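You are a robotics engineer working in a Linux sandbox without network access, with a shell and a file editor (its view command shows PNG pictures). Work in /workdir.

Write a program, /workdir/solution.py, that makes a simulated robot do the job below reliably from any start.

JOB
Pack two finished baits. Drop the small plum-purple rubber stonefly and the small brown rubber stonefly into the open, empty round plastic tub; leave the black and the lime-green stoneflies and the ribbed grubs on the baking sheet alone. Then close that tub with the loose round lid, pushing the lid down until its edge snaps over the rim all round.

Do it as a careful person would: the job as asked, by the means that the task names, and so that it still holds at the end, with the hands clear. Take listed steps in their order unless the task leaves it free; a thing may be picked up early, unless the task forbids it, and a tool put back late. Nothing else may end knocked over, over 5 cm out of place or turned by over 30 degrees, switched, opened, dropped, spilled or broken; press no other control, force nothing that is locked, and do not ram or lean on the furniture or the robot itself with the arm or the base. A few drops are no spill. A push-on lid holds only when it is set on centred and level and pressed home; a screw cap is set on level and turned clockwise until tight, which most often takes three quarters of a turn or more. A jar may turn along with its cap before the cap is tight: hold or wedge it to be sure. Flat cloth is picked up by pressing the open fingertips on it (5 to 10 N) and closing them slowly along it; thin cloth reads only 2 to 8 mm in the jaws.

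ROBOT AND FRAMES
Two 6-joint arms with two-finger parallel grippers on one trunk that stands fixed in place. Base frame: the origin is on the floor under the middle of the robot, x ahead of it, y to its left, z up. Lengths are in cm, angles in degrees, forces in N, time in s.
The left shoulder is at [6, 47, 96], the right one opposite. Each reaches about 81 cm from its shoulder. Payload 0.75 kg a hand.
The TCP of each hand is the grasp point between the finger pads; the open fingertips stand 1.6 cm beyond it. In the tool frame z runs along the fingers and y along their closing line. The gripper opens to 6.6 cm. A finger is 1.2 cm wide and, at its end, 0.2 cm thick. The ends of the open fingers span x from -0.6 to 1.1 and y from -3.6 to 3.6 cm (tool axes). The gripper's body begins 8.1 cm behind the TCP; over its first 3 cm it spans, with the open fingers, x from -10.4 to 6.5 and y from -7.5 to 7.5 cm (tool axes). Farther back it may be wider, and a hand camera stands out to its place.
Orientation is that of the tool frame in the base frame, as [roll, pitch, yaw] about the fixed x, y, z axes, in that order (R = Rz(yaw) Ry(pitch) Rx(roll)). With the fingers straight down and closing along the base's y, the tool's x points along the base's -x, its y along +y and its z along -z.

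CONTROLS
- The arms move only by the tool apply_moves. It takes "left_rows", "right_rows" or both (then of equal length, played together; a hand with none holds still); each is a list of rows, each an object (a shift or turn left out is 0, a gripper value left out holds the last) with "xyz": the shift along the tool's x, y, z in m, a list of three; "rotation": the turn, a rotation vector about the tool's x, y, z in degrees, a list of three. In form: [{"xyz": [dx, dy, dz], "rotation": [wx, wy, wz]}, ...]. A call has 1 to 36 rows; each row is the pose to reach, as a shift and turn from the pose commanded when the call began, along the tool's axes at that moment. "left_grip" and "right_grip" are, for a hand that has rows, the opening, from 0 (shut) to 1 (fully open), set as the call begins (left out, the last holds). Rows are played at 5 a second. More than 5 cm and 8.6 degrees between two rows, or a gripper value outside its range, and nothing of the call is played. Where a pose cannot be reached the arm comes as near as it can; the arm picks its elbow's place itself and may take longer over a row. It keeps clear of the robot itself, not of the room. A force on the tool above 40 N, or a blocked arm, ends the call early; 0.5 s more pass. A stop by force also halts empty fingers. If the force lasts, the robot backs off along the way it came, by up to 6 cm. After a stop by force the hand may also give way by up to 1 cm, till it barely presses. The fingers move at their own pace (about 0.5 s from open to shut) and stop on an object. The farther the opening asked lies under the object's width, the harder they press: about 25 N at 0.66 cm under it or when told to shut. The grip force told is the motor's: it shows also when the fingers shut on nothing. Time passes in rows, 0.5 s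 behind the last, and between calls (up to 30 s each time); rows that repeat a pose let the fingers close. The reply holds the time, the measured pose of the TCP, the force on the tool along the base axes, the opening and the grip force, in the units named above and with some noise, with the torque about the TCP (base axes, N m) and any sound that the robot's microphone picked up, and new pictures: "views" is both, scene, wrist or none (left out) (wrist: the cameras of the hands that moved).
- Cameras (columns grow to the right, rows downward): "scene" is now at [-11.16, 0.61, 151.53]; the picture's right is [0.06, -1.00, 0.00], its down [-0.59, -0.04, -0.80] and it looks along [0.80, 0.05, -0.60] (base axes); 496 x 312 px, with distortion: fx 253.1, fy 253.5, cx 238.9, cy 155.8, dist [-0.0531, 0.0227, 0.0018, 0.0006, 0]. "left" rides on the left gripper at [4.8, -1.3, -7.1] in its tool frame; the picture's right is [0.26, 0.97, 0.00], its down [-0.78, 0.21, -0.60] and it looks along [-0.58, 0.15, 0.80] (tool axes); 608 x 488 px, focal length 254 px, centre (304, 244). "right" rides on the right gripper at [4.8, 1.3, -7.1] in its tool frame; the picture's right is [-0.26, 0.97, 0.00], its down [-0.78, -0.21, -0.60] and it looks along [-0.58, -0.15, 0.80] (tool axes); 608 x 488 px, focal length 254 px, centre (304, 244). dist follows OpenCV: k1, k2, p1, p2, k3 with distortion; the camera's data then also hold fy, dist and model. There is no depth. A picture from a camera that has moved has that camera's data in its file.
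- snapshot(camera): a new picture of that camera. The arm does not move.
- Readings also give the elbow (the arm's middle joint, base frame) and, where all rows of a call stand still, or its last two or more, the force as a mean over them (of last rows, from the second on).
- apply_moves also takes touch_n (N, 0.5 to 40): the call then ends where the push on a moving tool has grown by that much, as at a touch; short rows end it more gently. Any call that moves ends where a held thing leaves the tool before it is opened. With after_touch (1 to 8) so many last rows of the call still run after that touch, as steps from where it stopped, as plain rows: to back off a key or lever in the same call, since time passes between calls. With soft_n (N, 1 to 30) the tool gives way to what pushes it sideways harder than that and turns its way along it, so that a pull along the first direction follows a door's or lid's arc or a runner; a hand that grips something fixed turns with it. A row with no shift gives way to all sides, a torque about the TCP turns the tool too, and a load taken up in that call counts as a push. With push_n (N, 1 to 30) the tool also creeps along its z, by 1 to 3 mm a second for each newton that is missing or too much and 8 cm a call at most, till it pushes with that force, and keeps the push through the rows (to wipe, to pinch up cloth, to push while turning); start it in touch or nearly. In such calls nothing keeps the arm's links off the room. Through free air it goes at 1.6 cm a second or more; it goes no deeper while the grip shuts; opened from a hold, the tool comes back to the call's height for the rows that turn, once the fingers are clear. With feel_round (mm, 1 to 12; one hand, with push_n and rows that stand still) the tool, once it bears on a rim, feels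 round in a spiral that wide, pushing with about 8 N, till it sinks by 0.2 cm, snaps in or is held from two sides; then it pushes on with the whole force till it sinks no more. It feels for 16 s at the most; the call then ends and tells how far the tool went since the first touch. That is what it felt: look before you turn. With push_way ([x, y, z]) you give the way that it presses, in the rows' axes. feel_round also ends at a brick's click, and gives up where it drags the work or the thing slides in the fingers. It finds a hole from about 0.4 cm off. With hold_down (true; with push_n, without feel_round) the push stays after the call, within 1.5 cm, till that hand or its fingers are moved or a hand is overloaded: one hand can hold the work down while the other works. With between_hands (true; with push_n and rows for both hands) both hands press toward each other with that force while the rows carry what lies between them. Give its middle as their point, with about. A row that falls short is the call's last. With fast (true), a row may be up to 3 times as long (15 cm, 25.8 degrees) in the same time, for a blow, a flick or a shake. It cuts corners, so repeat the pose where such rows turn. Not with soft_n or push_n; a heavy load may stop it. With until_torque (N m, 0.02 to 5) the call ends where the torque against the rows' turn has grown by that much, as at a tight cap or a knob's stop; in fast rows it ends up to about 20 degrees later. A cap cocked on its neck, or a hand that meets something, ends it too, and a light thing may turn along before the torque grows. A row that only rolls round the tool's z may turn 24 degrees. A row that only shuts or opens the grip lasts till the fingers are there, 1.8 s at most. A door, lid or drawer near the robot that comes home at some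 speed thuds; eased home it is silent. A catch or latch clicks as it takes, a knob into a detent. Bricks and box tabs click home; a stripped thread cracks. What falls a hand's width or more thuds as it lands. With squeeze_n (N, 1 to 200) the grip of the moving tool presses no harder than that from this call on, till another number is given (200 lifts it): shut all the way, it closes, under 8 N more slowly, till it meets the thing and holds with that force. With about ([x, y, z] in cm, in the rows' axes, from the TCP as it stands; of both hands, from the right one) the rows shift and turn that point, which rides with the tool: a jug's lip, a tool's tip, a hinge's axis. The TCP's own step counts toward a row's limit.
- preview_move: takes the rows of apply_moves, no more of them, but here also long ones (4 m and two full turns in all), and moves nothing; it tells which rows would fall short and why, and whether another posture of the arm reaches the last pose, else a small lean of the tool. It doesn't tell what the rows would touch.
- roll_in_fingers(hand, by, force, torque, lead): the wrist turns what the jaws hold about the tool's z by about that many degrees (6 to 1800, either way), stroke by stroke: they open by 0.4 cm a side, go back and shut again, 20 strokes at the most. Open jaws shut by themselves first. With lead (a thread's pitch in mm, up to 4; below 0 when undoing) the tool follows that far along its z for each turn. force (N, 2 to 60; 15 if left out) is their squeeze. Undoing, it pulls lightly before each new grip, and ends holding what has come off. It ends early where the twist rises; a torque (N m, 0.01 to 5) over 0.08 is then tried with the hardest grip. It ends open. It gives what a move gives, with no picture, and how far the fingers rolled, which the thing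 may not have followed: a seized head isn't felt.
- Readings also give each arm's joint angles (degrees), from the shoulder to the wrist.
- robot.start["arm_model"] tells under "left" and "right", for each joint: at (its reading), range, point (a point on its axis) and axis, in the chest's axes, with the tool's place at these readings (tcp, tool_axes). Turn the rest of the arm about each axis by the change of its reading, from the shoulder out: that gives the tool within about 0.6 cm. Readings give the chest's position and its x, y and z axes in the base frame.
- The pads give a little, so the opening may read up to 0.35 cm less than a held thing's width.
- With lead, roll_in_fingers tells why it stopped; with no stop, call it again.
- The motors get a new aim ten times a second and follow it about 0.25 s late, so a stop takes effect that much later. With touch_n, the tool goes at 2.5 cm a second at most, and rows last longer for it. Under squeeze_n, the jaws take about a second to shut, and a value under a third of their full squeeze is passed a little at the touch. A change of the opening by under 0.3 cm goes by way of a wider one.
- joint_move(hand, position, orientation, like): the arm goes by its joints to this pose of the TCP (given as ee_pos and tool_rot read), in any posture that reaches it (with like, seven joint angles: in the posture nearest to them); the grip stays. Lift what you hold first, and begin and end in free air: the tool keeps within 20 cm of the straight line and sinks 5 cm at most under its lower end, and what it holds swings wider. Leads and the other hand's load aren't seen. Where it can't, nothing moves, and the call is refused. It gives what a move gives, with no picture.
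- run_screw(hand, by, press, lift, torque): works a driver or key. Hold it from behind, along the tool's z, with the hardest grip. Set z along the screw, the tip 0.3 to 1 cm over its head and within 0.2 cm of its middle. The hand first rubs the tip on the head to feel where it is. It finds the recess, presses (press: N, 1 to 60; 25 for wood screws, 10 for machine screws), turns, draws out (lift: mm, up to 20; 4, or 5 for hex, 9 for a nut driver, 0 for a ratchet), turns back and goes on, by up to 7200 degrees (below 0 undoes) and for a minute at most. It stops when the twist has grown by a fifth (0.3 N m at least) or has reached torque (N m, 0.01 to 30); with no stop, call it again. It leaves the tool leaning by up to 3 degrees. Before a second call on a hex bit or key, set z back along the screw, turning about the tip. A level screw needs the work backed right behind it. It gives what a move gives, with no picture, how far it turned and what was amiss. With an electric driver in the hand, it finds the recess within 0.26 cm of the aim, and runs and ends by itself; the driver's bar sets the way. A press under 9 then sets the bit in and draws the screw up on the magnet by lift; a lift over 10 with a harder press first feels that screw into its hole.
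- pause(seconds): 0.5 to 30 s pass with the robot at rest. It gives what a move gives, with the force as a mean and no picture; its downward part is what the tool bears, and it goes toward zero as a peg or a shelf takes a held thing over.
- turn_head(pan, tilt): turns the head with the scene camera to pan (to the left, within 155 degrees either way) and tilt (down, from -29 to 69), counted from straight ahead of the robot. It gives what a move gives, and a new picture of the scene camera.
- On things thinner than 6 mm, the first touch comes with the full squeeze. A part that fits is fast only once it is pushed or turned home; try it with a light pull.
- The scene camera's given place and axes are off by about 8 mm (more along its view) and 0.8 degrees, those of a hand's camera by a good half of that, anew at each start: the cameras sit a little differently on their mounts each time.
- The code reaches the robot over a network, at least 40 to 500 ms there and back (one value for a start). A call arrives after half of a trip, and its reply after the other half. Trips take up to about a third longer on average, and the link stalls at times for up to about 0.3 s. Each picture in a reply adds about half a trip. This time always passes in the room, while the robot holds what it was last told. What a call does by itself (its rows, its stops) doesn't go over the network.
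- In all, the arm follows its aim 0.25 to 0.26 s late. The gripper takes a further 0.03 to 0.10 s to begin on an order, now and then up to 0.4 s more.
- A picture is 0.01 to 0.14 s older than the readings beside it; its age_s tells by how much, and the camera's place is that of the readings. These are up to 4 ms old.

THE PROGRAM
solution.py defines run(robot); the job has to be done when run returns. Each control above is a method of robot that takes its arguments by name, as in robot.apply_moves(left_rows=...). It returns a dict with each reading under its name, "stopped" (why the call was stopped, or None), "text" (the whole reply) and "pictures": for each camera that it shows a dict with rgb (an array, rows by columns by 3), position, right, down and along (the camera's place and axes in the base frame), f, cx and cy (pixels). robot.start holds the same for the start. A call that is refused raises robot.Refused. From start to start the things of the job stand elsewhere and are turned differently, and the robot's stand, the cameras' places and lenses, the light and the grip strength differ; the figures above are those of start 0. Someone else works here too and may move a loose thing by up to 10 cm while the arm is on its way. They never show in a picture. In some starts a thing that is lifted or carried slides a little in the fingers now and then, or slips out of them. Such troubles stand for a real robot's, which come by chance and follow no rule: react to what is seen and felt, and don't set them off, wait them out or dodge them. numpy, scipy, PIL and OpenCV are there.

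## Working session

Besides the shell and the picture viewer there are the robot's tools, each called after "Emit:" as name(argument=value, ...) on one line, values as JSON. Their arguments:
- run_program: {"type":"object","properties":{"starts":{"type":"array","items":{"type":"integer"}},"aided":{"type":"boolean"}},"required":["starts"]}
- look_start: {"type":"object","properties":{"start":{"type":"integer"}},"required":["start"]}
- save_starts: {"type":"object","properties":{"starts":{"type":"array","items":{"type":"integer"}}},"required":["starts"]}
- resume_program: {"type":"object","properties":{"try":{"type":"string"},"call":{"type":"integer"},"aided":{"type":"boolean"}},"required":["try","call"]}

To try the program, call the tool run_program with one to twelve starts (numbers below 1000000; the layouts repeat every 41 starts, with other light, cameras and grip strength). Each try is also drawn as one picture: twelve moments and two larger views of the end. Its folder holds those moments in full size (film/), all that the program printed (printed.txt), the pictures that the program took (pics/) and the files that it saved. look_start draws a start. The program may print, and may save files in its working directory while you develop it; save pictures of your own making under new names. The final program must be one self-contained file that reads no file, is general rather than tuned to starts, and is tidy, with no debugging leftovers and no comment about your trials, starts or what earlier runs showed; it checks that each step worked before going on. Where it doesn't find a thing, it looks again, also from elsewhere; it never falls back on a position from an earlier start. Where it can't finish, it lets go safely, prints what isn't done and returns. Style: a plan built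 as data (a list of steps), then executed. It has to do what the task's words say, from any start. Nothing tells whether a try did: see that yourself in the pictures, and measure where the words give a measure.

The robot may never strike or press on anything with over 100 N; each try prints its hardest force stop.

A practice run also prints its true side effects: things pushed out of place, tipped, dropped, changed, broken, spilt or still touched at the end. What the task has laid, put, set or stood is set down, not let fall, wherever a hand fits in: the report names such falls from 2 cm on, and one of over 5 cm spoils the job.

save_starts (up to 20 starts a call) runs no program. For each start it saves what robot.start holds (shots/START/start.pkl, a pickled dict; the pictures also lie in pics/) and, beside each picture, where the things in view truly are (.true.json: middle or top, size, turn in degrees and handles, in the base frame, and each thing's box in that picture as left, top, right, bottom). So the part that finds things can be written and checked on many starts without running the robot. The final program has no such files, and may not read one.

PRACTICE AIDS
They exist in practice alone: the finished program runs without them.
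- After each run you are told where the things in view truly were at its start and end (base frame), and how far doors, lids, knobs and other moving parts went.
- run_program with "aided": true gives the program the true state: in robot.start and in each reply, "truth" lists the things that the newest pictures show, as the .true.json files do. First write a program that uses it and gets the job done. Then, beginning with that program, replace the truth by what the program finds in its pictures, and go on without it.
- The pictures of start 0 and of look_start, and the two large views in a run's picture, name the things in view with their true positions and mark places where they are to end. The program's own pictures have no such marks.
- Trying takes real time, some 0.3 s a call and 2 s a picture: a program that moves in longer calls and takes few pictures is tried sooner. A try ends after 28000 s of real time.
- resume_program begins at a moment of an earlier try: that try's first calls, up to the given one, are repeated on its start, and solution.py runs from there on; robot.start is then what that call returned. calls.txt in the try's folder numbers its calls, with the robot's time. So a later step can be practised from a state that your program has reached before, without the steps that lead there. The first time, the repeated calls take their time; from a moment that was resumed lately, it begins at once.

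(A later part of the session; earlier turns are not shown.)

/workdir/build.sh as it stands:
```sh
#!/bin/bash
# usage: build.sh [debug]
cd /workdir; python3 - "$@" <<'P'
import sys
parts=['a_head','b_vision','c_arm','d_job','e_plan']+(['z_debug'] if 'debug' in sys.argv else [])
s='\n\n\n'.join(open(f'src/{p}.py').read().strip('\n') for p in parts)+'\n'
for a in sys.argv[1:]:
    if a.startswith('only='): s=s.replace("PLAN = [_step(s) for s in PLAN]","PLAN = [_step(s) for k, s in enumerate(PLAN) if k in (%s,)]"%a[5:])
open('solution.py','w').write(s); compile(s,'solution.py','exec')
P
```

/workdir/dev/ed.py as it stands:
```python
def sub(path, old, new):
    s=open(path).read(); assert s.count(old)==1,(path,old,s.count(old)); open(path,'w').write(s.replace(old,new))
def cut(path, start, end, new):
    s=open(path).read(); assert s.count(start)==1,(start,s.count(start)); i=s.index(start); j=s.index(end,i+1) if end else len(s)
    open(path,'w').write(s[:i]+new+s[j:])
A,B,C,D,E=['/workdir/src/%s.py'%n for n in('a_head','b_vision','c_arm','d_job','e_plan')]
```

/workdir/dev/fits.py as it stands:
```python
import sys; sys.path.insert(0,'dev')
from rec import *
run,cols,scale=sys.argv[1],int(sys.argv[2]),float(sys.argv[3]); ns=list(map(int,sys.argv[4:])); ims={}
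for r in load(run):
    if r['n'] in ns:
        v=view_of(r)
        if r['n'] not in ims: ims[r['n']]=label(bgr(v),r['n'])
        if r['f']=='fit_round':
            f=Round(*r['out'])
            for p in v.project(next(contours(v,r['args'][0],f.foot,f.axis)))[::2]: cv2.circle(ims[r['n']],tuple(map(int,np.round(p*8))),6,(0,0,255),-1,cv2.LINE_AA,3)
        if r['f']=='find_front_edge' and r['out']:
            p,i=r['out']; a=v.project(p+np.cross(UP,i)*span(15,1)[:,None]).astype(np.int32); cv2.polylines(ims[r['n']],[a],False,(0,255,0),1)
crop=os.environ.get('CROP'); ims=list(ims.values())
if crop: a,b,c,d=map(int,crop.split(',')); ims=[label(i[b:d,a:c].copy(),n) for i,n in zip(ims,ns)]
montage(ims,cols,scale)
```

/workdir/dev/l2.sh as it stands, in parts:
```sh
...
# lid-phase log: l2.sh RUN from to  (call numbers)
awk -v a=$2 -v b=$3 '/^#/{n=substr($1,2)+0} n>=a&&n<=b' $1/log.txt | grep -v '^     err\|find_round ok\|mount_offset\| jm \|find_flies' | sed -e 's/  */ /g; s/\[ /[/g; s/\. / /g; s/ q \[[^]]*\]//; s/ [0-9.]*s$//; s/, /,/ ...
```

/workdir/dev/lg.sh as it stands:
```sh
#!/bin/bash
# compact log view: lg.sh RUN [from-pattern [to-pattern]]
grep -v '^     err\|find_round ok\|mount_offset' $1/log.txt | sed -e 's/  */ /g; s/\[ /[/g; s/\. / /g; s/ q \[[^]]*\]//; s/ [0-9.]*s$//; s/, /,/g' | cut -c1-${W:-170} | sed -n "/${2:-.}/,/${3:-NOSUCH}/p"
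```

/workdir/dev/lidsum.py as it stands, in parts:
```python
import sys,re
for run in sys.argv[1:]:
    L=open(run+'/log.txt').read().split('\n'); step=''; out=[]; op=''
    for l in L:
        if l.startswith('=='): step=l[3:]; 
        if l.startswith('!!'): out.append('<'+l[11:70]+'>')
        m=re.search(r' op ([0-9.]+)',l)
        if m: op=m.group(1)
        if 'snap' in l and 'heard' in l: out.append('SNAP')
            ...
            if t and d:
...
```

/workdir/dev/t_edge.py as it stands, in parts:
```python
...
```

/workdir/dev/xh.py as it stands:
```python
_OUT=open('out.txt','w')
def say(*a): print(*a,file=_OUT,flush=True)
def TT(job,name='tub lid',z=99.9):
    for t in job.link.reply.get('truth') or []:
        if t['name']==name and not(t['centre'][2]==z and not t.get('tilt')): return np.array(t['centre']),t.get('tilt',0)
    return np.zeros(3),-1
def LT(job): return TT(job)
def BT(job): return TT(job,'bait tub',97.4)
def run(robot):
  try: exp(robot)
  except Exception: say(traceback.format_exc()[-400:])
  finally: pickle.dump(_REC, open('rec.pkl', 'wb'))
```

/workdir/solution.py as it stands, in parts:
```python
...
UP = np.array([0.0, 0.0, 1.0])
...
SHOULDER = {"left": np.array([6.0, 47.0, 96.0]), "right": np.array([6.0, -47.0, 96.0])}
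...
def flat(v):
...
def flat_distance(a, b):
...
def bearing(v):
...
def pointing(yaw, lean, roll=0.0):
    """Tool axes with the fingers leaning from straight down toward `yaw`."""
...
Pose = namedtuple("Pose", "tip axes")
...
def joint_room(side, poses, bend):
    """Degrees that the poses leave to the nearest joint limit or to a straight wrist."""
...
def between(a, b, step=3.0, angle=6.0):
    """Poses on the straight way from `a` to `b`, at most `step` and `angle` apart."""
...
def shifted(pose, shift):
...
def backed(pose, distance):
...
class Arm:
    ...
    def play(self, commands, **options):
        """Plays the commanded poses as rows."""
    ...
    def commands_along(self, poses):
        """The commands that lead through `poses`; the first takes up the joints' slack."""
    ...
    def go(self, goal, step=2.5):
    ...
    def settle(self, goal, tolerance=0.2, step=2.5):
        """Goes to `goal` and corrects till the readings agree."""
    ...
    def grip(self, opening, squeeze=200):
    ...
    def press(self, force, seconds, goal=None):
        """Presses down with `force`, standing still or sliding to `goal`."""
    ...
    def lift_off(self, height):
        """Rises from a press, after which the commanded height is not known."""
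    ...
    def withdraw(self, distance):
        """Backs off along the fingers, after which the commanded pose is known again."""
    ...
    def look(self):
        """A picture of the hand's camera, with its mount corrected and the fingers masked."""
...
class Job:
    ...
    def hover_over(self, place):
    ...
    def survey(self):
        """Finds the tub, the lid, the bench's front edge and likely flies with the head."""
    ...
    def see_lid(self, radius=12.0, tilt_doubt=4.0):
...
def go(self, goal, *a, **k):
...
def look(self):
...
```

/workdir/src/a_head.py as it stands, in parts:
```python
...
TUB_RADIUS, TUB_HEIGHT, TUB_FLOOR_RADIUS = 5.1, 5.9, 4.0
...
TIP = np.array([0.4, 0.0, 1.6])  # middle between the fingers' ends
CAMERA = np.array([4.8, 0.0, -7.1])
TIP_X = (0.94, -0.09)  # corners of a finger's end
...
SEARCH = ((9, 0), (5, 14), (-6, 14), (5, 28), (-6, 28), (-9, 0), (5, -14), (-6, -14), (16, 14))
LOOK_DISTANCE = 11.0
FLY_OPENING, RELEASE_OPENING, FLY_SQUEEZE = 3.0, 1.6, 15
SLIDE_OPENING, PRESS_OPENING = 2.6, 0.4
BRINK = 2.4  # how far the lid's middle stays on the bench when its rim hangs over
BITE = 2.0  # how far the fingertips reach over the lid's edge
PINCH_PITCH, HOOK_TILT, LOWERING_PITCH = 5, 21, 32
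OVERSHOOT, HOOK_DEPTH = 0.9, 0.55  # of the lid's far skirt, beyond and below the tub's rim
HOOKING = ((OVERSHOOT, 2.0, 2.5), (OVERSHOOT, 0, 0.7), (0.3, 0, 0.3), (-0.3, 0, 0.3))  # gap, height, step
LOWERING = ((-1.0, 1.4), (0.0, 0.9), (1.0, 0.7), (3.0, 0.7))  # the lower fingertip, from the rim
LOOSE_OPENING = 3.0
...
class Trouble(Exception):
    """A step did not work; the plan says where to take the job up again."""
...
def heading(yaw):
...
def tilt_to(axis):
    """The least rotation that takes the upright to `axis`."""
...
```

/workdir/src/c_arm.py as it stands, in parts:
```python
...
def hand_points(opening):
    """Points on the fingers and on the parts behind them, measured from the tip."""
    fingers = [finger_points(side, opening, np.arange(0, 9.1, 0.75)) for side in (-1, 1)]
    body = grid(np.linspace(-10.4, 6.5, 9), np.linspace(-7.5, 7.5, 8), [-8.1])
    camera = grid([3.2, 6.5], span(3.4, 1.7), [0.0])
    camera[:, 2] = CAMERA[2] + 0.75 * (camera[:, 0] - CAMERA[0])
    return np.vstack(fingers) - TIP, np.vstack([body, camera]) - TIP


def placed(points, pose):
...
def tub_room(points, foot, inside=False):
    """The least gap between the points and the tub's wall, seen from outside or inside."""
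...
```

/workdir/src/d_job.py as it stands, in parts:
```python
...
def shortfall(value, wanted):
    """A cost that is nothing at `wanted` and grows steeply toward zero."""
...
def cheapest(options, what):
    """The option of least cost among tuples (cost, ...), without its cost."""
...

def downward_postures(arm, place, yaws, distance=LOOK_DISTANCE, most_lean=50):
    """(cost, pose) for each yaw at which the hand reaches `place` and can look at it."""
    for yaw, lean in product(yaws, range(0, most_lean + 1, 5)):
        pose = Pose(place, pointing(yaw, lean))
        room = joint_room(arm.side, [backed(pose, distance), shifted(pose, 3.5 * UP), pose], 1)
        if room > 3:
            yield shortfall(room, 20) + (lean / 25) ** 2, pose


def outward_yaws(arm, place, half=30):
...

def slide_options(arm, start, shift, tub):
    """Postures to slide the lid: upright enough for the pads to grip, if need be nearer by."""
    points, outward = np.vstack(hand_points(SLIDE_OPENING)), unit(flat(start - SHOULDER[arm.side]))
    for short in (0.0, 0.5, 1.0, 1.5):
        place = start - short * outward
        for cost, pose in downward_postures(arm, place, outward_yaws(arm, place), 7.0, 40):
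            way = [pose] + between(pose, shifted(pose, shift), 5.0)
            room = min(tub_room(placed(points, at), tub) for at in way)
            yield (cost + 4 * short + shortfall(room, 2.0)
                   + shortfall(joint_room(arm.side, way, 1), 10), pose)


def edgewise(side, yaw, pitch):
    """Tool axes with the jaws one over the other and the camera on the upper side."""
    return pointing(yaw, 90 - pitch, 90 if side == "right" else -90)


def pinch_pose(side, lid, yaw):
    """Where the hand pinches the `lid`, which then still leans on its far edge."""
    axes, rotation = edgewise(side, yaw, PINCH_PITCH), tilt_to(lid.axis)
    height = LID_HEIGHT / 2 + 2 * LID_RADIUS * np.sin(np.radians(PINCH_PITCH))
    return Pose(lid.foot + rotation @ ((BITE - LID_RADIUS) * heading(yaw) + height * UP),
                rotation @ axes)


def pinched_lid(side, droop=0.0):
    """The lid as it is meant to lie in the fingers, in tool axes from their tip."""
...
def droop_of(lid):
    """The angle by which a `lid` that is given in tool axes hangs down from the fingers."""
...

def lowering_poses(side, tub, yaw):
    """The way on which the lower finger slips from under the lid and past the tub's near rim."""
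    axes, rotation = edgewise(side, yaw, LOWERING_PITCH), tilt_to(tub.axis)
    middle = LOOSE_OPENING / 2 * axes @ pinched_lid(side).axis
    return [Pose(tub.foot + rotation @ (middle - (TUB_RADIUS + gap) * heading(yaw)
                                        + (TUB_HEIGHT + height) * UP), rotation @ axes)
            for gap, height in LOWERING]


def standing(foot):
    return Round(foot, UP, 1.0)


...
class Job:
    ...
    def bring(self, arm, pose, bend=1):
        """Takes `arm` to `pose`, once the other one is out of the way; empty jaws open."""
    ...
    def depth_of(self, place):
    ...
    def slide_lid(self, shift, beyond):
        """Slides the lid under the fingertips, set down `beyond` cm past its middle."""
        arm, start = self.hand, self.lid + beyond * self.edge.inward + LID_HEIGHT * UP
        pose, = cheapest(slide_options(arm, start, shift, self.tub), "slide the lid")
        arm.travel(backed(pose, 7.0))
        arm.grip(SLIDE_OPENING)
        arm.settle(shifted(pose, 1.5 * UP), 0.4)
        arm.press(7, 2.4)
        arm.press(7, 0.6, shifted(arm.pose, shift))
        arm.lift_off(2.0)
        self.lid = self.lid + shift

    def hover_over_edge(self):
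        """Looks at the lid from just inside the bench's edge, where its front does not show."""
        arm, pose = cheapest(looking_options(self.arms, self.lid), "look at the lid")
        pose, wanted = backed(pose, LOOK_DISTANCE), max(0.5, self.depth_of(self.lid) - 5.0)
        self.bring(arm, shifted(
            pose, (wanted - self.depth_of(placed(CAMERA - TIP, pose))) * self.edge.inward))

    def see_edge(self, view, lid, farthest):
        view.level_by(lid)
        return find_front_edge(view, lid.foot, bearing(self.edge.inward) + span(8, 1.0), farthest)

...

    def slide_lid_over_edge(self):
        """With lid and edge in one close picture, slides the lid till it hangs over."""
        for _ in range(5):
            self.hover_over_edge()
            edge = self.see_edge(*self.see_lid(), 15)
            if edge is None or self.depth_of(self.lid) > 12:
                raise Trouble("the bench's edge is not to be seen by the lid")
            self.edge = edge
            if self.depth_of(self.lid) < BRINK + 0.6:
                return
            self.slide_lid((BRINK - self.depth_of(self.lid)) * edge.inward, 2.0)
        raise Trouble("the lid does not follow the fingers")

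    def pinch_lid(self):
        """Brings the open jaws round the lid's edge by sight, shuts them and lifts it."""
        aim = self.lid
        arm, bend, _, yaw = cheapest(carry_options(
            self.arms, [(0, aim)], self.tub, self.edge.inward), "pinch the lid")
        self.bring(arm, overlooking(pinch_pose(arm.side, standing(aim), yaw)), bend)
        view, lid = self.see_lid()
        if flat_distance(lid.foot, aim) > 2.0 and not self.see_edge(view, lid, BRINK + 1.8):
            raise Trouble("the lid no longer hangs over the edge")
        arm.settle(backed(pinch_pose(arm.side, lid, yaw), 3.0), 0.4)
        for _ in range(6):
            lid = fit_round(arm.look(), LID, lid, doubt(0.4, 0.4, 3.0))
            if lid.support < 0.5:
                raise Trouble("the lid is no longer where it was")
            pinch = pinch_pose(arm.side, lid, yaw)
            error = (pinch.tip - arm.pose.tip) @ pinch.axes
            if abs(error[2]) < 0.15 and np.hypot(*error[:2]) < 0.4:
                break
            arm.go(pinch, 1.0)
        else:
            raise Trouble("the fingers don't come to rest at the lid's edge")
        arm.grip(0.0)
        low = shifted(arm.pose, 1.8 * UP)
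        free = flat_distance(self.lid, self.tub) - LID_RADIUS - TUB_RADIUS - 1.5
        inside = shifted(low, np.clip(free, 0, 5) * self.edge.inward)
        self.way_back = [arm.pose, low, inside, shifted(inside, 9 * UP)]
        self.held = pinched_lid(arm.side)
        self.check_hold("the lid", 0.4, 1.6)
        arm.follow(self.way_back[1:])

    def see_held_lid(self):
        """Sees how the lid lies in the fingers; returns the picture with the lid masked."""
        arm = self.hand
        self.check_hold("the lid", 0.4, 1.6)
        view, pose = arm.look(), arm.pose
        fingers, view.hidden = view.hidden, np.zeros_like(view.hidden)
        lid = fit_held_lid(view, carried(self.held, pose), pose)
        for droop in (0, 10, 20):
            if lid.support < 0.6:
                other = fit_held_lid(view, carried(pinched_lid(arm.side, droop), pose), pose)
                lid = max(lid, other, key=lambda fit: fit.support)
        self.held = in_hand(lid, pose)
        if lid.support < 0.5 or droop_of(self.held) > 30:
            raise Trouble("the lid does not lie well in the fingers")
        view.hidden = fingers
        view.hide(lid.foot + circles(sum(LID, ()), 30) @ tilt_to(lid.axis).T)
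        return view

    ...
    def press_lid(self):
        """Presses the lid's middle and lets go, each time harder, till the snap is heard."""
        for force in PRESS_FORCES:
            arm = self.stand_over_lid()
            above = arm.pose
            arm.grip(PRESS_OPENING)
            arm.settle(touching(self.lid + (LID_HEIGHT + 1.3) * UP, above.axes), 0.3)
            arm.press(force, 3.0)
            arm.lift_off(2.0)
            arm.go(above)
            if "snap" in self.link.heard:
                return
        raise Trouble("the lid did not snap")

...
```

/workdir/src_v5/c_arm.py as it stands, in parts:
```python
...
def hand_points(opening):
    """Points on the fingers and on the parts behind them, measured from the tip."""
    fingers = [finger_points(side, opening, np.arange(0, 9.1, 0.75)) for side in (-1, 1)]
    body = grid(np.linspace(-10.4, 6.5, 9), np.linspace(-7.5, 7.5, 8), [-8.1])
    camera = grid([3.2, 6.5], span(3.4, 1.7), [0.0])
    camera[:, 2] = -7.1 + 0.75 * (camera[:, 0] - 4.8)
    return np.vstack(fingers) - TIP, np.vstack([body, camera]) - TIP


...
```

```bash
cd /workdir; dev/lg.sh runs/035_start0 '== slide the lid near' 'TROUBLE' | sed -e 's/pl\[[^]]*\] y[-0-9]*//; s/br\[[^]]*\] y[-0-9]*//' | cut -c1-120 | head -30; dev/lg.sh runs/035_start8 '== slide the lid over' 'TROUBLE' | sed -e 's/pl\[[^]]*\] y[-0-9]*//; s/br\[[^]]*\] y[-0-9]*//' | cut -c1-120 | head -12;  dev/lg.sh runs/035_start8 '== press' | grep 'snapshot\|snap$' | sed -e 's/pl\[[^]]*\] y[-0-9]*//; s/br\[[^]]*\] y[-0-9]*//' | cut -c1-120
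```

```text
== slide the lid near the edge
#6 t17 r r23 tip [61.88 -13.24 101.17] op 6.63
#7 snapshot right  tub[46.1,1.4,97.0] t0  lid[68.6,-9.2,94.6] t0
 fit_round [68.49 -9.01 93.37] axis [0.1 2.1] sup 0.99
#8 t21 r r5 tip [62.47 -13.18 100 ] op 6.63
#9 t22 r r2 {'right_grip': 0.393939393939394} tip [62.48 -13.18 100 ] op 2.61
#10 t24 r r6 tip [66.19 -10.97 95.98] op 2.61
#11 t27 r r13 {'push_n': 7} tip [66.44 -10.79 95.24] op 2.61 [13.3,8.0,12.1]
#12 t32 r r18 {'push_n': 7} tip [60.93 -15.93 94.04] op 2.57 [16.8,11.7,10.7]
#13 t33 r r3 tip [60.57 -16.31 94.08] op 2.57
#14 t34 r r2 tip [60.51 -16.68 94.5 ] op 2.59
#15 t35 r r2 tip [60.57 -16.69 95.78] op 2.59
#16 t35 r jm tip [60.57 -16.66 95.52] op 2.59
== slide the lid over the edge
#17 t37 r r7 tip [59.4 -17.37 109.21] op 2.59
#18 t38 r jm tip [54.02 -17.83 109.4 ] op 2.59
!! TROUBLE the right arm can't reach there
== slide the lid near the edge
#24 t56 r r22 tip [60.89 -14.26 101.26] op 2.59
#25 t58 r r2 {'right_grip': 1.0} tip [60.86 -14.21 101.26] op 6.6
#26 snapshot right  tub[46.1,1.4,97.0] t0  lid[67.5,-10.1,94.6] t0
 fit_round [67.44 -9.93 93.37] axis [0.1 2.1] sup 0.99
#27 t62 r r5 tip [62.14 -13.5 99.9 ] op 6.6
#28 t63 r r2 {'right_grip': 0.393939393939394} tip [62.17 -13.49 99.92] op 2.59
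#29 t64 r r6 tip [65.97 -11.48 96.22] op 2.59
#30 t68 r r13 {'push_n': 7} tip [66.25 -11.33 95.22] op 2.57 [16.3,10.1,13.3]
#31 t71 r r16 {'push_n': 7} tip [61.8 -15.88 94.06] op 2.56 [16.4,10.6,9.3]
#32 t73 r r3 tip [61.5 -16.16 94.04] op 2.6
#33 t74 r r3 tip [61.35 -16.38 94.53] op 2.59
#34 t75 r r2 tip [61.45 -16.32 95.96] op 2.59
== slide the lid over the edge
#16 t39 r r10 tip [42.25 -11.89 104.56] op 2.61
#17 t41 r r2 {'right_grip': 1.0} tip [42.27 -11.91 104.57] op 6.6
#18 snapshot right  tub[50.9,1.5,97.0] t0  lid[45.1,-11.3,94.6] t0
 fit_round [44.27 -11.8 93.46] axis [3 -0.4] sup 0.93
 find_front_edge [35.19 -12.43 93.46] 4.0
#19 t44 r r9 tip [45.74 -11.78 101.62] op 6.6
#20 t46 r r2 {'right_grip': 0.393939393939394} tip [45.8 -11.76 101.55] op 2.59
#21 t48 r r6 tip [46.31 -11.6 96.4 ] op 2.59
#22 t51 r r13 {'push_n': 7} tip [46.3 -11.64 95.1 ] op 2.56 [14.4,13.3,13.8]
#23 t55 r r16 {'push_n': 7} tip [40.38 -12.26 95.02] op 2.61 [14.1,8.6,11.5]
#24 t56 r r3 tip [39.47 -12.29 95.62] op 2.6
#88 snapshot left tub[50.4,1.4,97.0] t0 lid[50.8,1.2,100.0] t6
#99 snapshot left tub[50.3,1.5,97.0] t0 lid[50.7,1.4,100.0] t6
#110 snapshot left tub[50.2,1.6,97.0] t0 lid[50.7,1.5,100.0] t6
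!! TROUBLE the lid did not snap
#124 snapshot left tub[50.2,1.7,97.0] t0 lid[50.6,1.5,100.0] t6
#135 snapshot left tub[50.1,1.8,97.0] t0 lid[50.5,1.6,100.0] t6
#146 snapshot left tub[50.0,1.9,97.0] t0 lid[50.4,1.7,100.0] t6
!! TROUBLE the lid did not snap
#160 snapshot left tub[50.0,2.0,97.0] t0 lid[50.4,1.8,100.0] t6
#171 snapshot left tub[50.0,2.0,97.0] t0 lid[50.4,1.8,100.0] t6
#182 snapshot left tub[49.8,2.0,97.0] t0 lid[50.3,1.8,100.0] t6
!! TROUBLE the lid did not snap
#196 snapshot left tub[49.7,2.1,97.0] t0 lid[50.1,2.0,100.0] t6
#207 snapshot left tub[49.7,2.2,97.0] t0 lid[50.1,2.0,100.0] t6
#218 snapshot left tub[49.6,2.3,97.0] t0 lid[50.1,2.1,100.0] t6
#223 t403 l r3 tip [50.32 2.32 101.2 ] op 0.43 heard: snap
```

```bash
cd /workdir; cat runs/033_start0/out.txt;  dev/lg.sh runs/035_start8 '== slide the lid over' 'TROUBLE' | sed -e 's/pl\[[^]]*\] y[-0-9]*//; s/br\[[^]]*\] y[-0-9]*//' | cut -c1-120 | sed -n '13,24p'; grep 'snapshot' runs/035_start0/log.txt | sed 's/.*lid/lid/' | tr '\n' ' '
```

```text
50 0 0.0 back 0.0 z 95.22 finger 1.3 lid 0.0 [68.6 -9.2 94.6]
40 0 2.6 back 2.0 z 95.22 finger 1.4 lid 1.3 [ 67.7 -10.2  94.6]
45 90 2.6 back 0.0 z 95.87 finger 1.3 lid 1.4 [ 66.7 -11.2  94.6]
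45 -90 the right arm can't reach there
40 45 2.6 back 0.0 z 95.76 finger 1.3 lid 1.4 [ 65.7 -12.2  94.6]
35 0 2.6 back 0.0 z 95.21 finger 1.4 lid 1.3 [ 64.8 -13.2  94.6]
30 0 2.6 back 0.5 z 95.21 finger 1.4 lid 1.4 [ 63.8 -14.2  94.6]
25 0 2.6 back 1.0 z 95.21 finger 1.3 lid 1.3 [ 62.9 -15.2  94.6]
20 0 2.6 back 2.0 z 95.22 finger 1.4 lid 1.4 [ 61.9 -16.2  94.6]
#25 t57 r r2 tip [39.49 -12.23 96.71] op 2.6
#26 t58 r jm tip [39.49 -12.27 96.52] op 2.6
#27 t61 r r10 tip [38.88 -12.21 104.29] op 2.6
#28 t62 r r2 {'right_grip': 1.0} tip [38.85 -12.15 104.3 ] op 6.61
#29 snapshot right  tub[50.9,1.5,97.0] t0  lid[38.7,-11.9,94.6] t0
 fit_round [37.83 -12.6 93.76] axis [2.2 0.1] sup 0.84
 find_front_edge [34.04 -12.33 93.76] -4.0
#30 t66 r r9 tip [39.87 -12.75 102.22] op 6.61
#31 t67 r r2 {'right_grip': 0.393939393939394} tip [39.9 -12.8 102.22] op 2.57
#32 t69 r r6 tip [39.82 -12.74 96.26] op 2.57
#33 t72 r r13 {'push_n': 7} tip [39.85 -12.69 95.19] op 2.5 [5.1,3.9,16.6]
#34 t75 r r7 {'push_n': 7} tip [39.06 -12.69 95.12] op 2.59 [16.3,10.7,13.5]
lid[68.6, -9.2, 94.6] t0 lid[67.5, -10.1, 94.6] t0 lid[66.6, -11.2, 94.6] t0 
```

```bash
cd /workdir; cat > dev/x13.py <<'P'
def exp(robot):
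    job=Job(robot); job.survey(); arm=job.hover_over(job.lid); job.see_lid(); last=LT(job)[0]; home=job.lid.copy(); i=job.edge.inward
    def trial(lean,roll,op,step,force,shift):
        nonlocal last
        yaw=bearing(job.lid-SHOULDER[arm.side]); ax=pointing(yaw,lean,roll)
        for back in np.arange(0,3.6,0.5):
            pose=Pose(job.lid+1.2*UP-back*i+(op/2*np.sin(np.radians(lean))*abs(np.sin(np.radians(roll))))*UP,ax)
            if joint_room(arm.side,[shifted(pose,2.2*UP),pose,shifted(pose,shift)],1)>0.5: break
        else: say(lean,roll,'out of reach'); return
        try:
            arm.go(backed(shifted(pose,2*UP),3)); arm.grip(op); arm.settle(shifted(pose,1.7*UP),0.4); arm.press(force,2.4); a=arm.pose
            c=arm.commands_along(between(arm.pose,shifted(a,shift),step)); arm.play(c+c[-1:]*3,push_n=force,push_way=(-UP@arm.command.axes).tolist())
            b=arm.pose; arm.lift_off(2); arm.go(backed(shifted(pose,2*UP),5)); arm.look(); now=LT(job)[0]
            say(lean,roll,op,step,force,'back',back,'z %.2f %.2f finger %.1f lid %.1f'%(a.tip[2],b.tip[2],(b.tip-a.tip)@i,(now-last)@i),now)
            if now.any(): job.lid=job.lid+now-last; last=now
        except Trouble as e: say(lean,roll,e); arm.withdraw(4)
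    for t in [(50,0,2.6,0.25,7),(50,0,2.6,0.6,4),(50,90,2.6,0.6,7),(45,0,2.6,0.25,7),(45,0,2.6,0.6,7),(45,45,2.6,0.6,7),(50,0,2.6,0.6,12),(55,90,2.6,0.6,7),(40,0,2.6,0.25,7)]:
        trial(*t,-3.0*i)
        if flat_distance(home,job.lid)>1: trial(50,90,2.6,0.3,7,flat(home-job.lid))
P
./build.sh debug; cat dev/xh.py dev/x13.py >> solution.py
```

```text
(no output)
```

Emit:
run_program(starts=[0], aided=true)

```text
start 0: the program ran to its end; ended at 230 s after 144 calls; force stops 0; side effects: none; picture: runs/036_start0/film.png
truly, at the start (base frame, cm): plum stonefly middle [54.7, 14.6, 94.3], turned 140.0 degrees; bait tub middle [46.1, 1.4, 97.0], turned 109.0 degrees; brown stonefly middle [36.6, 15.2, 94.3], turned 14.0 degrees
truly, at the end (base frame, cm): plum stonefly middle [54.7, 14.6, 94.3], turned 140.0 degrees; bait tub middle [46.1, 1.4, 97.0], turned 109.0 degrees; brown stonefly middle [36.6, 15.2, 94.3], turned 14.0 degrees; tub lid middle [69.0, -9.2, 94.6], turned -47.0 degrees; hook drawer middle [58.9, 2.9, 83.5], slid to 0.0 (shut 0.0, open 30.0); amber grub middle [84.2, 8.1, 94.9]; olive grub middle [91.0, 3.2, 94.9], turned -43.0 degrees; olive grub middle [86.7, 9.5, 94.9], turned -43.0 degrees; tub lid middle [69.4, 19.5, 99.9], turned -45.0 degrees; plastisol puck middle [69.4, 19.5, 96.7], turned -45.0 degrees; bait tub middle [69.4, 19.5, 97.4], turned -45.0 degrees; jug cap middle [67.1, 20.4, 101.2], turned -45.0 degrees; tool drawer middle [89.1, -27.4, 83.5], slid to 0.0 (shut 0.0, open 30.0); olive grub middle [92.4, 4.5, 94.9], turned -44.0 degrees; olive grub middle [88.1, 10.9, 94.9], turned -43.0 degrees; olive grub middle [93.9, 5.8, 94.9], turned -43.0 degrees
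truly, parts that move: hook drawer slides from 0 (shut) to 300 (open) mm: 0 at the start, 0 to 0 on the way, 0 at the end; tool drawer slides from 0 (shut) to 300 (open) mm: 0 at the start, 0 to 0 on the way, 0 at the end
```

```bash
cd /workdir; cat runs/036_start0/out.txt
```

```text
50 0 2.6 0.25 7 back 0.0 z 95.21 95.21 finger -2.5 lid 0.0 [68.6 -9.2 94.6]
50 0 2.6 0.6 4 back 0.0 z 95.24 95.20 finger -2.6 lid 0.0 [68.6 -9.2 94.6]
50 90 2.6 0.6 7 back 0.0 z 95.92 95.96 finger -2.6 lid -2.8 [ 66.7 -11.2  94.6]
50 90 2.6 0.3 7 back 0.0 z 95.98 95.94 finger 3.0 lid 3.1 [69.1 -9.2 94.6]
45 0 2.6 0.25 7 back 0.5 z 95.22 95.20 finger -2.6 lid -0.1 [69.  -9.2 94.6]
45 0 2.6 0.6 7 back 0.5 z 95.21 95.20 finger -2.7 lid 0.1 [69.1 -9.2 94.6]
45 45 2.6 0.6 7 back 0.5 z 95.83 95.88 finger -2.6 lid -0.3 [68.9 -9.4 94.6]
50 0 2.6 0.6 12 back 0.0 z 95.23 95.21 finger -2.5 lid 0.0 [68.9 -9.4 94.6]
55 90 2.6 0.6 7 back 0.0 z 96.01 96.07 finger -2.6 lid -2.9 [ 66.9 -11.5  94.6]
50 90 2.6 0.3 7 back 0.0 z 95.95 95.94 finger 3.1 lid 3.3 [69.2 -9.2 94.6]
40 0 2.6 0.25 7 back 2.5 z 95.20 95.20 finger -2.7 lid -2.0 [ 67.7 -10.6  94.6]
50 90 2.6 0.3 7 back 0.0 z 95.91 95.94 finger 1.9 lid 1.9 [69.  -9.2 94.6]
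```

```bash
cd /workdir; grep -c . runs/035_start8/log.txt; grep -n 'find_front_edge' runs/035_start*/log.txt | sed 's/runs.035_//; s/log.txt:[0-9]*: *find_front_edge//; s/ [0-9.]*s$//' | tr '\n' ';'; python3 dev/fits.py runs/035_start8 3 0.85 18 29 40
```

```text
401
start0/ [ 57.94 -20.63  94.  ] 46.0;start0/ [ 57.84 -20.52  94.  ] 46.0;start0/ [ 57.82 -20.43  94.  ] 46.0;start0/ [ 57.83 -20.51  94.  ] 46.0;start0/ [ 57.84 -20.51  94.  ] 46.0;start2/ [29.41 -9.37 94.  ] 1.0;start2/ [ 30.77 -10.12  93.83] 2.0;start2/ [ 30.55 -10.46  93.89] 1.0;start2/ [ 30.53 -10.6   93.89] 1.0;start3/ [25.46 -4.5  94.  ] -1.0;start3/ [25.67 -5.94 93.7 ] -2.0;start3/ [25.75 -6.   94.  ] -3.0;start7/ [ 35.28 -25.54  94.  ] -1.0;start7/ [ 35.91 -21.18  93.8 ] 2.0;start7/ [ 36.1  -21.51  93.76] 3.0;start8/ [ 36.19 -16.27  94.  ] -1.0;start8/ [ 35.19 -12.43  93.46] 4.0;start8/ [ 34.04 -12.33  93.76] -4.0;start8/ None;start8/ [ 36.27 -13.17  94.  ] -1.0;start8/ [ 34.93 -12.78  93.9 ] 4.0;start8/ [ 34.49 -15.18  93.49] -2.0;start9/ [31.23 -9.09 94.  ] 0.0;start9/ [ 30.93 -10.44  93.93] 3.0;start9/ [ 30.91 -10.75  93.91] 3.0;
```

View /workdir/dev/a.png

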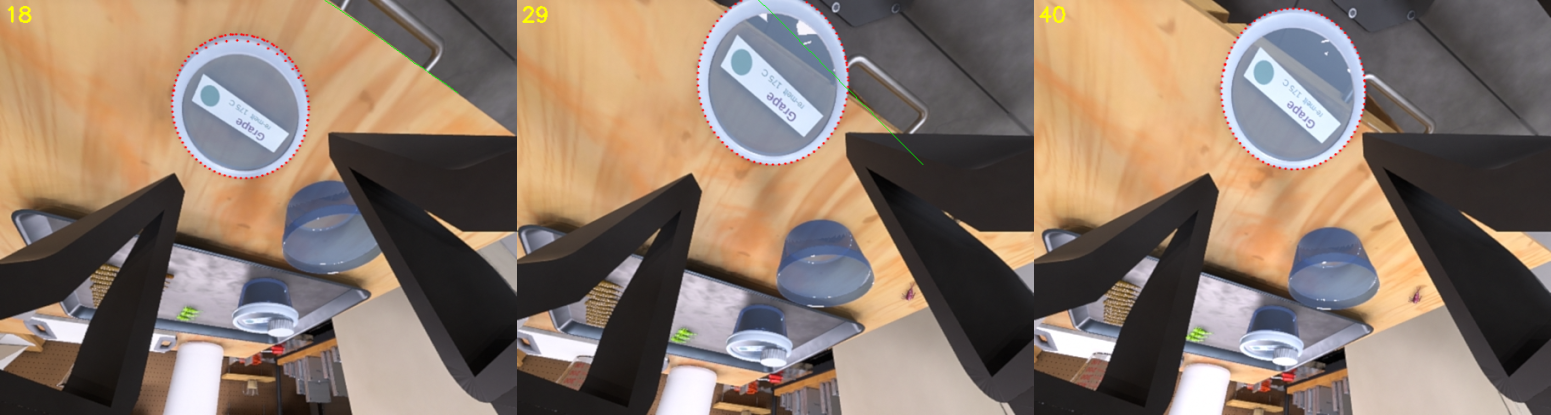

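```bash
cd /workdir; python3 - <<'P'
exec(open('dev/ed.py').read())
sub(A,'CAMERA = np.array([4.8, 0.0, -7.1])','CAMERA = {"left": np.array([4.8, -1.3, -7.1]), "right": np.array([4.8, 1.3, -7.1])}')
sub(C,'camera[:, 2] = CAMERA[2] + 0.75 * (camera[:, 0] - CAMERA[0])','camera[:, 2] = -7.1 + 0.75 * (camera[:, 0] - 4.8)')
sub(A,'BITE = 2.0 ','BITE = 1.25 ')
sub(A,'BRINK = 2.4 ','BRINK = 2.9 ')
sub(A,'SLIDE_OPENING, PRESS_OPENING = 2.6, 0.4','PRESS_OPENING = 0.4')
sub(A,'PINCH_PITCH, HOOK_TILT, LOWERING_PITCH = 5, 21, 32','PINCH_PITCH, HOOK_TILT = 5, 21')
sub(A,'((-1.0, 1.4), (0.0, 0.9), (1.0, 0.7), (3.0, 0.7))  # the lower fingertip, from the rim','((0.0, 1.4, 28), (1.0, 0.8, 33), (3.0, 0.7, 38))  # gap, height, pitch')
sub(D,'''def downward_postures(arm, place, yaws, distance=LOOK_DISTANCE, most_lean=50):
    """(cost, pose) for each yaw at which the hand reaches `place` and can look at it."""
    for yaw, lean in product(yaws, range(0, most_lean + 1, 5)):
        pose = Pose(place, pointing(yaw, lean))
        room = joint_room(arm.side, [backed(pose, distance), shifted(pose, 3.5 * UP), pose], 1)''','''def downward_postures(arm, place, yaws):
    """(cost, pose) for each yaw at which the hand reaches `place` and can look at it."""
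    for yaw, lean in product(yaws, LEANS):
        pose = Pose(place, pointing(yaw, lean))
        room = joint_room(arm.side, [backed(pose, LOOK_DISTANCE), shifted(pose, 3.5 * UP), pose], 1)''')
sub(A,'LOOK_DISTANCE = 11.0','LOOK_DISTANCE, LEANS = 11.0, range(0, 51, 5)')
cut(D,'def slide_options','def edgewise','''def slide_options(arm, start, shift, tub):
    """Postures to slide the lid; fingers that lean far grip it only when turned flat."""
    points = np.vstack(hand_points(PRESS_OPENING))
    for yaw, lean in product(outward_yaws(arm, start), LEANS):
        pose = Pose(start, pointing(yaw, lean, 0 if lean <= 20 else 90))
        way = [backed(pose, 7.0), shifted(pose, 2.5 * UP), pose, *between(pose, shifted(pose, shift))]
        room = joint_room(arm.side, way, 1)
        if room > 3:
            gap = min(tub_room(placed(points, at), tub) for at in way)
            yield shortfall(room, 20) + (lean / 25) ** 2 + shortfall(gap, 2.0), pose


def edge_options(arms, place, inward):
    """Postures to look along the bench's edge at `place`, so that its front does not show."""
    for arm, aside, lean in product(arms, (-90, 90), LEANS):
        yaw, along = bearing(place - SHOULDER[arm.side]), bearing(inward) + aside
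        axes = pointing(yaw, lean, yaw - along)
        camera = place + inward - 2 * heading(along) + 20 * UP
        pose = Pose(camera + axes @ (TIP - CAMERA[arm.side]), axes)
        room = joint_room(arm.side, [pose], 1)
        if room > 3:
            yield shortfall(room, 20) + (lean / 25) ** 2 + abs(yaw - along) / 200, arm, pose


''')
cut(D,'def lowering_poses','def standing','''def lowering_poses(side, tub, yaw):
    """The way on which the lower fingertip slips from under the lid, above the tub's near rim."""
    rotation, poses = tilt_to(tub.axis), []
    for gap, height, pitch in LOWERING:
        axes = edgewise(side, yaw, pitch)
        lower = (TUB_HEIGHT + height) * UP - (TUB_RADIUS + gap) * heading(yaw)
        tip = lower + LOOSE_OPENING / 2 * axes @ pinched_lid(side).axis
        poses.append(Pose(tub.foot + rotation @ tip, rotation @ axes))
    return poses


''')
sub(D,'arm.grip(SLIDE_OPENING)','arm.grip(PRESS_OPENING)')
cut(D,'    def hover_over_edge','    def see_edge','')
cut(D,'    def slide_lid_over_edge','    def pinch_lid','''    def slide_lid_over_edge(self):
        """Sees lid and edge in one close picture, then slides the lid till it hangs over."""
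        for _ in range(2):
            place = self.lid - self.depth_of(self.lid) * self.edge.inward
            arm, pose = cheapest(edge_options(self.arms, place, self.edge.inward), "see the edge")
            self.bring(arm, pose)
            edge = self.see_edge(*self.see_lid(), 13)
            if edge is None:
                raise Trouble("the bench's edge is not to be seen by the lid")
            self.edge = edge
        for _ in range(4):
            if self.depth_of(self.lid) < BRINK + 0.7:
                return
            self.slide_lid((BRINK - self.depth_of(self.lid)) * edge.inward, 2.0)
            self.bring(arm, pose)
            self.see_lid()
        raise Trouble("the lid does not follow the fingers")

''')
sub(D,'for droop in (0, 10, 20):','for droop in (0, 12, 24, 36):')
sub(D,'droop_of(self.held) > 30','droop_of(self.held) > 45')
P
./build.sh debug only=0,6,7,8,9,10,11
```

```text
(no output)
```

Emit:
run_program(starts=[0,7,8,3,2,9], aided=true)

```text
start 0: the program ran to its end; ended at 192 s after 101 calls; force stops 1, the hardest at 56 N; side effects: none; picture: runs/037_start0/film.png
truly, at the start (base frame, cm): plum stonefly middle [54.7, 14.6, 94.3], turned 140.0 degrees; bait tub middle [46.1, 1.4, 97.0], turned 109.0 degrees; brown stonefly middle [36.6, 15.2, 94.3], turned 14.0 degrees
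truly, at the end (base frame, cm): plum stonefly middle [54.7, 14.6, 94.3], turned 140.0 degrees; bait tub middle [45.3, 0.2, 97.0], turned 109.0 degrees; brown stonefly middle [36.6, 15.2, 94.3], turned 14.0 degrees
truly, parts that move: hook drawer slides from 0 (shut) to 300 (open) mm: 0 at the start, 0 to 0 on the way, 0 at the end; tool drawer slides from 0 (shut) to 300 (open) mm: 0 at the start, 0 to 0 on the way, 0 at the end
pinch the lid: the right arm was stopped: stopped in row 4 (right hand): the force on the tool passed its limit at 56 N (the readings are from after the stop); the commanded pose is now the measured one
done

start 7: the program ran to its end; ended at 156 s after 74 calls; force stops 0; side effects: none; picture: runs/037_start7/film.png
truly, at the start (base frame, cm): plum stonefly middle [44.5, 4.1, 94.3], turned -81.0 degrees; bait tub middle [45.3, -7.5, 97.0], turned -44.0 degrees; brown stonefly middle [49.1, 8.0, 94.3], turned 47.0 degrees; tub lid middle [52.0, -25.0, 94.6], turned -90.0 degrees; hook drawer middle [53.6, -9.6, 83.5], slid to 0.0 (shut 0.0, open 30.0)
truly, at the end (base frame, cm): plum stonefly middle [44.5, 4.1, 94.3], turned -81.0 degrees; bait tub middle [42.3, -7.8, 97.0], turned -44.0 degrees; brown stonefly middle [49.1, 8.0, 94.3], turned 47.0 degrees; tool drawer middle [53.6, -52.4, 83.5], slid to 0.0 (shut 0.0, open 30.0); tub lid middle [42.3, -7.9, 99.7], turned -82.0 degrees
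truly, parts that move: hook drawer slides from 0 (shut) to 300 (open) mm: 0 at the start, 0 to 0 on the way, 0 at the end; tool drawer slides from 0 (shut) to 300 (open) mm: 0 at the start, 0 to 0 on the way, 0 at the end
done

start 8: the program ran to its end; ended at 158 s after 77 calls; force stops 0; side effects: none; picture: runs/037_start8/film.png
truly, at the start (base frame, cm): plum stonefly middle [52.8, 20.7, 94.3], turned 42.0 degrees; bait tub middle [50.9, 1.5, 97.0], turned -153.0 degrees; brown stonefly middle [39.9, 12.0, 94.3], turned -160.0 degrees; tool drawer middle [53.6, -42.4, 83.5], slid to 0.0 (shut 0.0, open 30.0); tub lid middle [52.0, -15.0, 94.6], turned -90.0 degrees
truly, at the end (base frame, cm): bait tub middle [49.6, 1.0, 97.0], turned -153.0 degrees; tool drawer middle [53.6, -42.4, 83.5], slid to 0.0 (shut 0.0, open 30.0)
truly, parts that move: tool drawer slides from 0 (shut) to 300 (open) mm: 0 at the start, 0 to 0 on the way, 0 at the end; hook drawer slides from 0 (shut) to 300 (open) mm: 0 at the start, 0 to 0 on the way, 0 at the end
done

start 3: the program ran to its end; ended at 169 s after 77 calls; force stops 0; side effects: none; picture: runs/037_start3/film.png
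truly, at the start (base frame, cm): plum stonefly middle [48.1, 26.9, 94.3], turned -166.0 degrees; bait tub middle [39.8, 8.6, 97.0], turned 74.0 degrees; brown stonefly middle [28.1, 22.2, 94.3], turned 136.0 degrees; jug cap middle [61.9, 17.0, 101.2], turned -90.0 degrees; tool drawer middle [43.6, -32.4, 83.5], slid to 0.0 (shut 0.0, open 30.0); tub lid middle [42.0, -5.0, 94.6], turned -90.0 degrees; tub lid middle [62.9, 14.7, 99.9], turned -90.0 degrees; hook drawer middle [43.6, 10.4, 83.5], slid to 0.0 (shut 0.0, open 30.0); plastisol puck middle [62.9, 14.7, 96.7], turned -90.0 degrees; bait tub middle [62.9, 14.7, 97.4], turned -90.0 degrees; chartreuse bottle cap middle [56.0, -82.0, 108.0], turned -90.0 degrees
truly, at the end (base frame, cm): plum stonefly middle [48.1, 26.9, 94.3], turned -166.0 degrees; bait tub middle [37.0, 9.8, 97.0], turned 75.0 degrees; brown stonefly middle [28.1, 22.2, 94.3], turned 136.0 degrees; tool drawer middle [43.6, -32.4, 83.5], slid to 0.0 (shut 0.0, open 30.0); tub lid middle [37.0, 9.8, 99.6], turned -88.0 degrees; chartreuse bottle cap middle [56.0, -82.0, 108.0], turned -90.0 degrees
truly, parts that move: tool drawer slides from 0 (shut) to 300 (open) mm: 0 at the start, 0 to 0 on the way, 0 at the end; hook drawer slides from 0 (shut) to 300 (open) mm: 0 at the start, 0 to 0 on the way, 0 at the end
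done

start 2: the program ran to its end; ended at 143 s after 74 calls; force stops 0; side effects: none; picture: runs/037_start2/film.png
truly, at the start (base frame, cm): plum stonefly middle [52.5, 27.0, 94.3], turned 27.0 degrees; bait tub middle [43.7, 7.9, 97.0], turned 99.0 degrees; brown stonefly middle [42.5, 29.9, 94.3], turned -133.0 degrees; tool drawer middle [48.6, -37.4, 83.5], slid to 0.0 (shut 0.0, open 30.0); jug cap middle [66.9, 12.0, 101.2], turned -90.0 degrees; tub lid middle [47.0, -10.0, 94.6], turned -90.0 degrees; hook drawer middle [48.6, 5.4, 83.5], slid to 0.0 (shut 0.0, open 30.0); tub lid middle [67.9, 9.7, 99.9], turned -90.0 degrees
truly, at the end (base frame, cm): plum stonefly middle [52.5, 27.0, 94.3], turned 27.0 degrees; bait tub middle [43.2, 8.1, 97.0], turned 99.0 degrees; brown stonefly middle [42.5, 29.9, 94.3], turned -133.0 degrees; tool drawer middle [48.6, -37.4, 83.5], slid to 0.0 (shut 0.0, open 30.0); tub lid middle [43.2, 8.1, 99.6], turned -91.0 degrees
truly, parts that move: tool drawer slides from 0 (shut) to 300 (open) mm: 0 at the start, 0 to 0 on the way, 0 at the end; hook drawer slides from 0 (shut) to 300 (open) mm: 0 at the start, 0 to 0 on the way, 0 at the end
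done

start 9: the program ran to its end; ended at 172 s after 76 calls; force stops 0; side effects: none; picture: runs/037_start9/film.png
truly, at the start (base frame, cm): plum stonefly middle [52.5, 13.5, 94.3], turned -157.0 degrees; bait tub middle [41.6, 12.4, 97.0], turned 7.0 degrees; brown stonefly middle [32.0, 19.1, 94.3], turned 58.0 degrees; tool drawer middle [48.6, -37.4, 83.5], slid to 0.0 (shut 0.0, open 30.0); tub lid middle [47.0, -10.0, 94.6], turned -90.0 degrees; jug cap middle [66.9, 12.0, 101.2], turned -90.0 degrees; hook drawer middle [48.6, 5.4, 83.5], slid to 0.0 (shut 0.0, open 30.0); tub lid middle [67.9, 9.7, 99.9], turned -90.0 degrees; plastisol puck middle [67.9, 9.7, 96.7], turned -90.0 degrees
truly, at the end (base frame, cm): plum stonefly middle [52.5, 13.5, 94.3], turned -157.0 degrees; bait tub middle [39.9, 12.7, 97.0], turned 8.0 degrees; brown stonefly middle [32.0, 19.1, 94.3], turned 58.0 degrees; tub lid middle [39.9, 12.7, 99.6], turned -91.0 degrees; tool drawer middle [48.6, -37.4, 83.5], slid to 0.0 (shut 0.0, open 30.0)
truly, parts that move: tool drawer slides from 0 (shut) to 300 (open) mm: 0 at the start, 0 to 0 on the way, 0 at the end; hook drawer slides from 0 (shut) to 300 (open) mm: 0 at the start, 0 to 0 on the way, 0 at the end
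done
```

```bash
cd /workdir; python3 dev/lidsum.py runs/037*; python3 dev/t_edge.py runs/037*
```

```text
037_start0 <the right arm was stopped: stopped in row 4 (right hand): t> op1.04 0.0/21 0.0/22 0.0/22 0.0/21 0.4/21 L1.0/17 L1.5/14 L1.5/0 L1.5/0 SNAP rel 0.0,0.0,2.7
037_start2 op1.07 0.0/21 0.0/23 0.0/21 0.0/21 0.4/21 L0.4/15 L0.4/0 L0.4/0 L0.4/0 SNAP rel 0.0,0.0,2.7
037_start3 op1.02 0.0/24 0.0/22 0.0/22 0.0/21 0.4/22 L1.2/17 L1.8/15 L2.9/12 L2.9/0 SNAP rel 0.0,0.0,2.7
037_start7 op0.99 0.0/22 0.0/22 0.0/22 0.0/22 0.4/22 L1.2/16 L1.9/14 L3.0/12 L3.0/0 SNAP rel 0.0,0.0,2.7
037_start8 op1.05 0.0/18 0.0/21 0.0/22 0.0/21 0.4/21 L1.1/14 L1.4/12 L1.4/0 L1.4/0 SNAP rel 0.0,0.0,2.7
037_start9 op0.95 0.0/30 0.0/23 0.0/21 0.0/21 0.0/22 0.4/22 L1.1/16 L1.7/13 L1.6/0 L1.6/0 SNAP rel 0.0,-0.1,2.7
runs/037_start0 3.0/5.8(10) 3.1/3.3(3)
runs/037_start2 3.2/3.4(2)
runs/037_start3 3.4/3.6(2)
runs/037_start7 3.4/3.4(-4)
runs/037_start8 3.5/3.6(-7)
runs/037_start9 3.2/3.5(-4)
```

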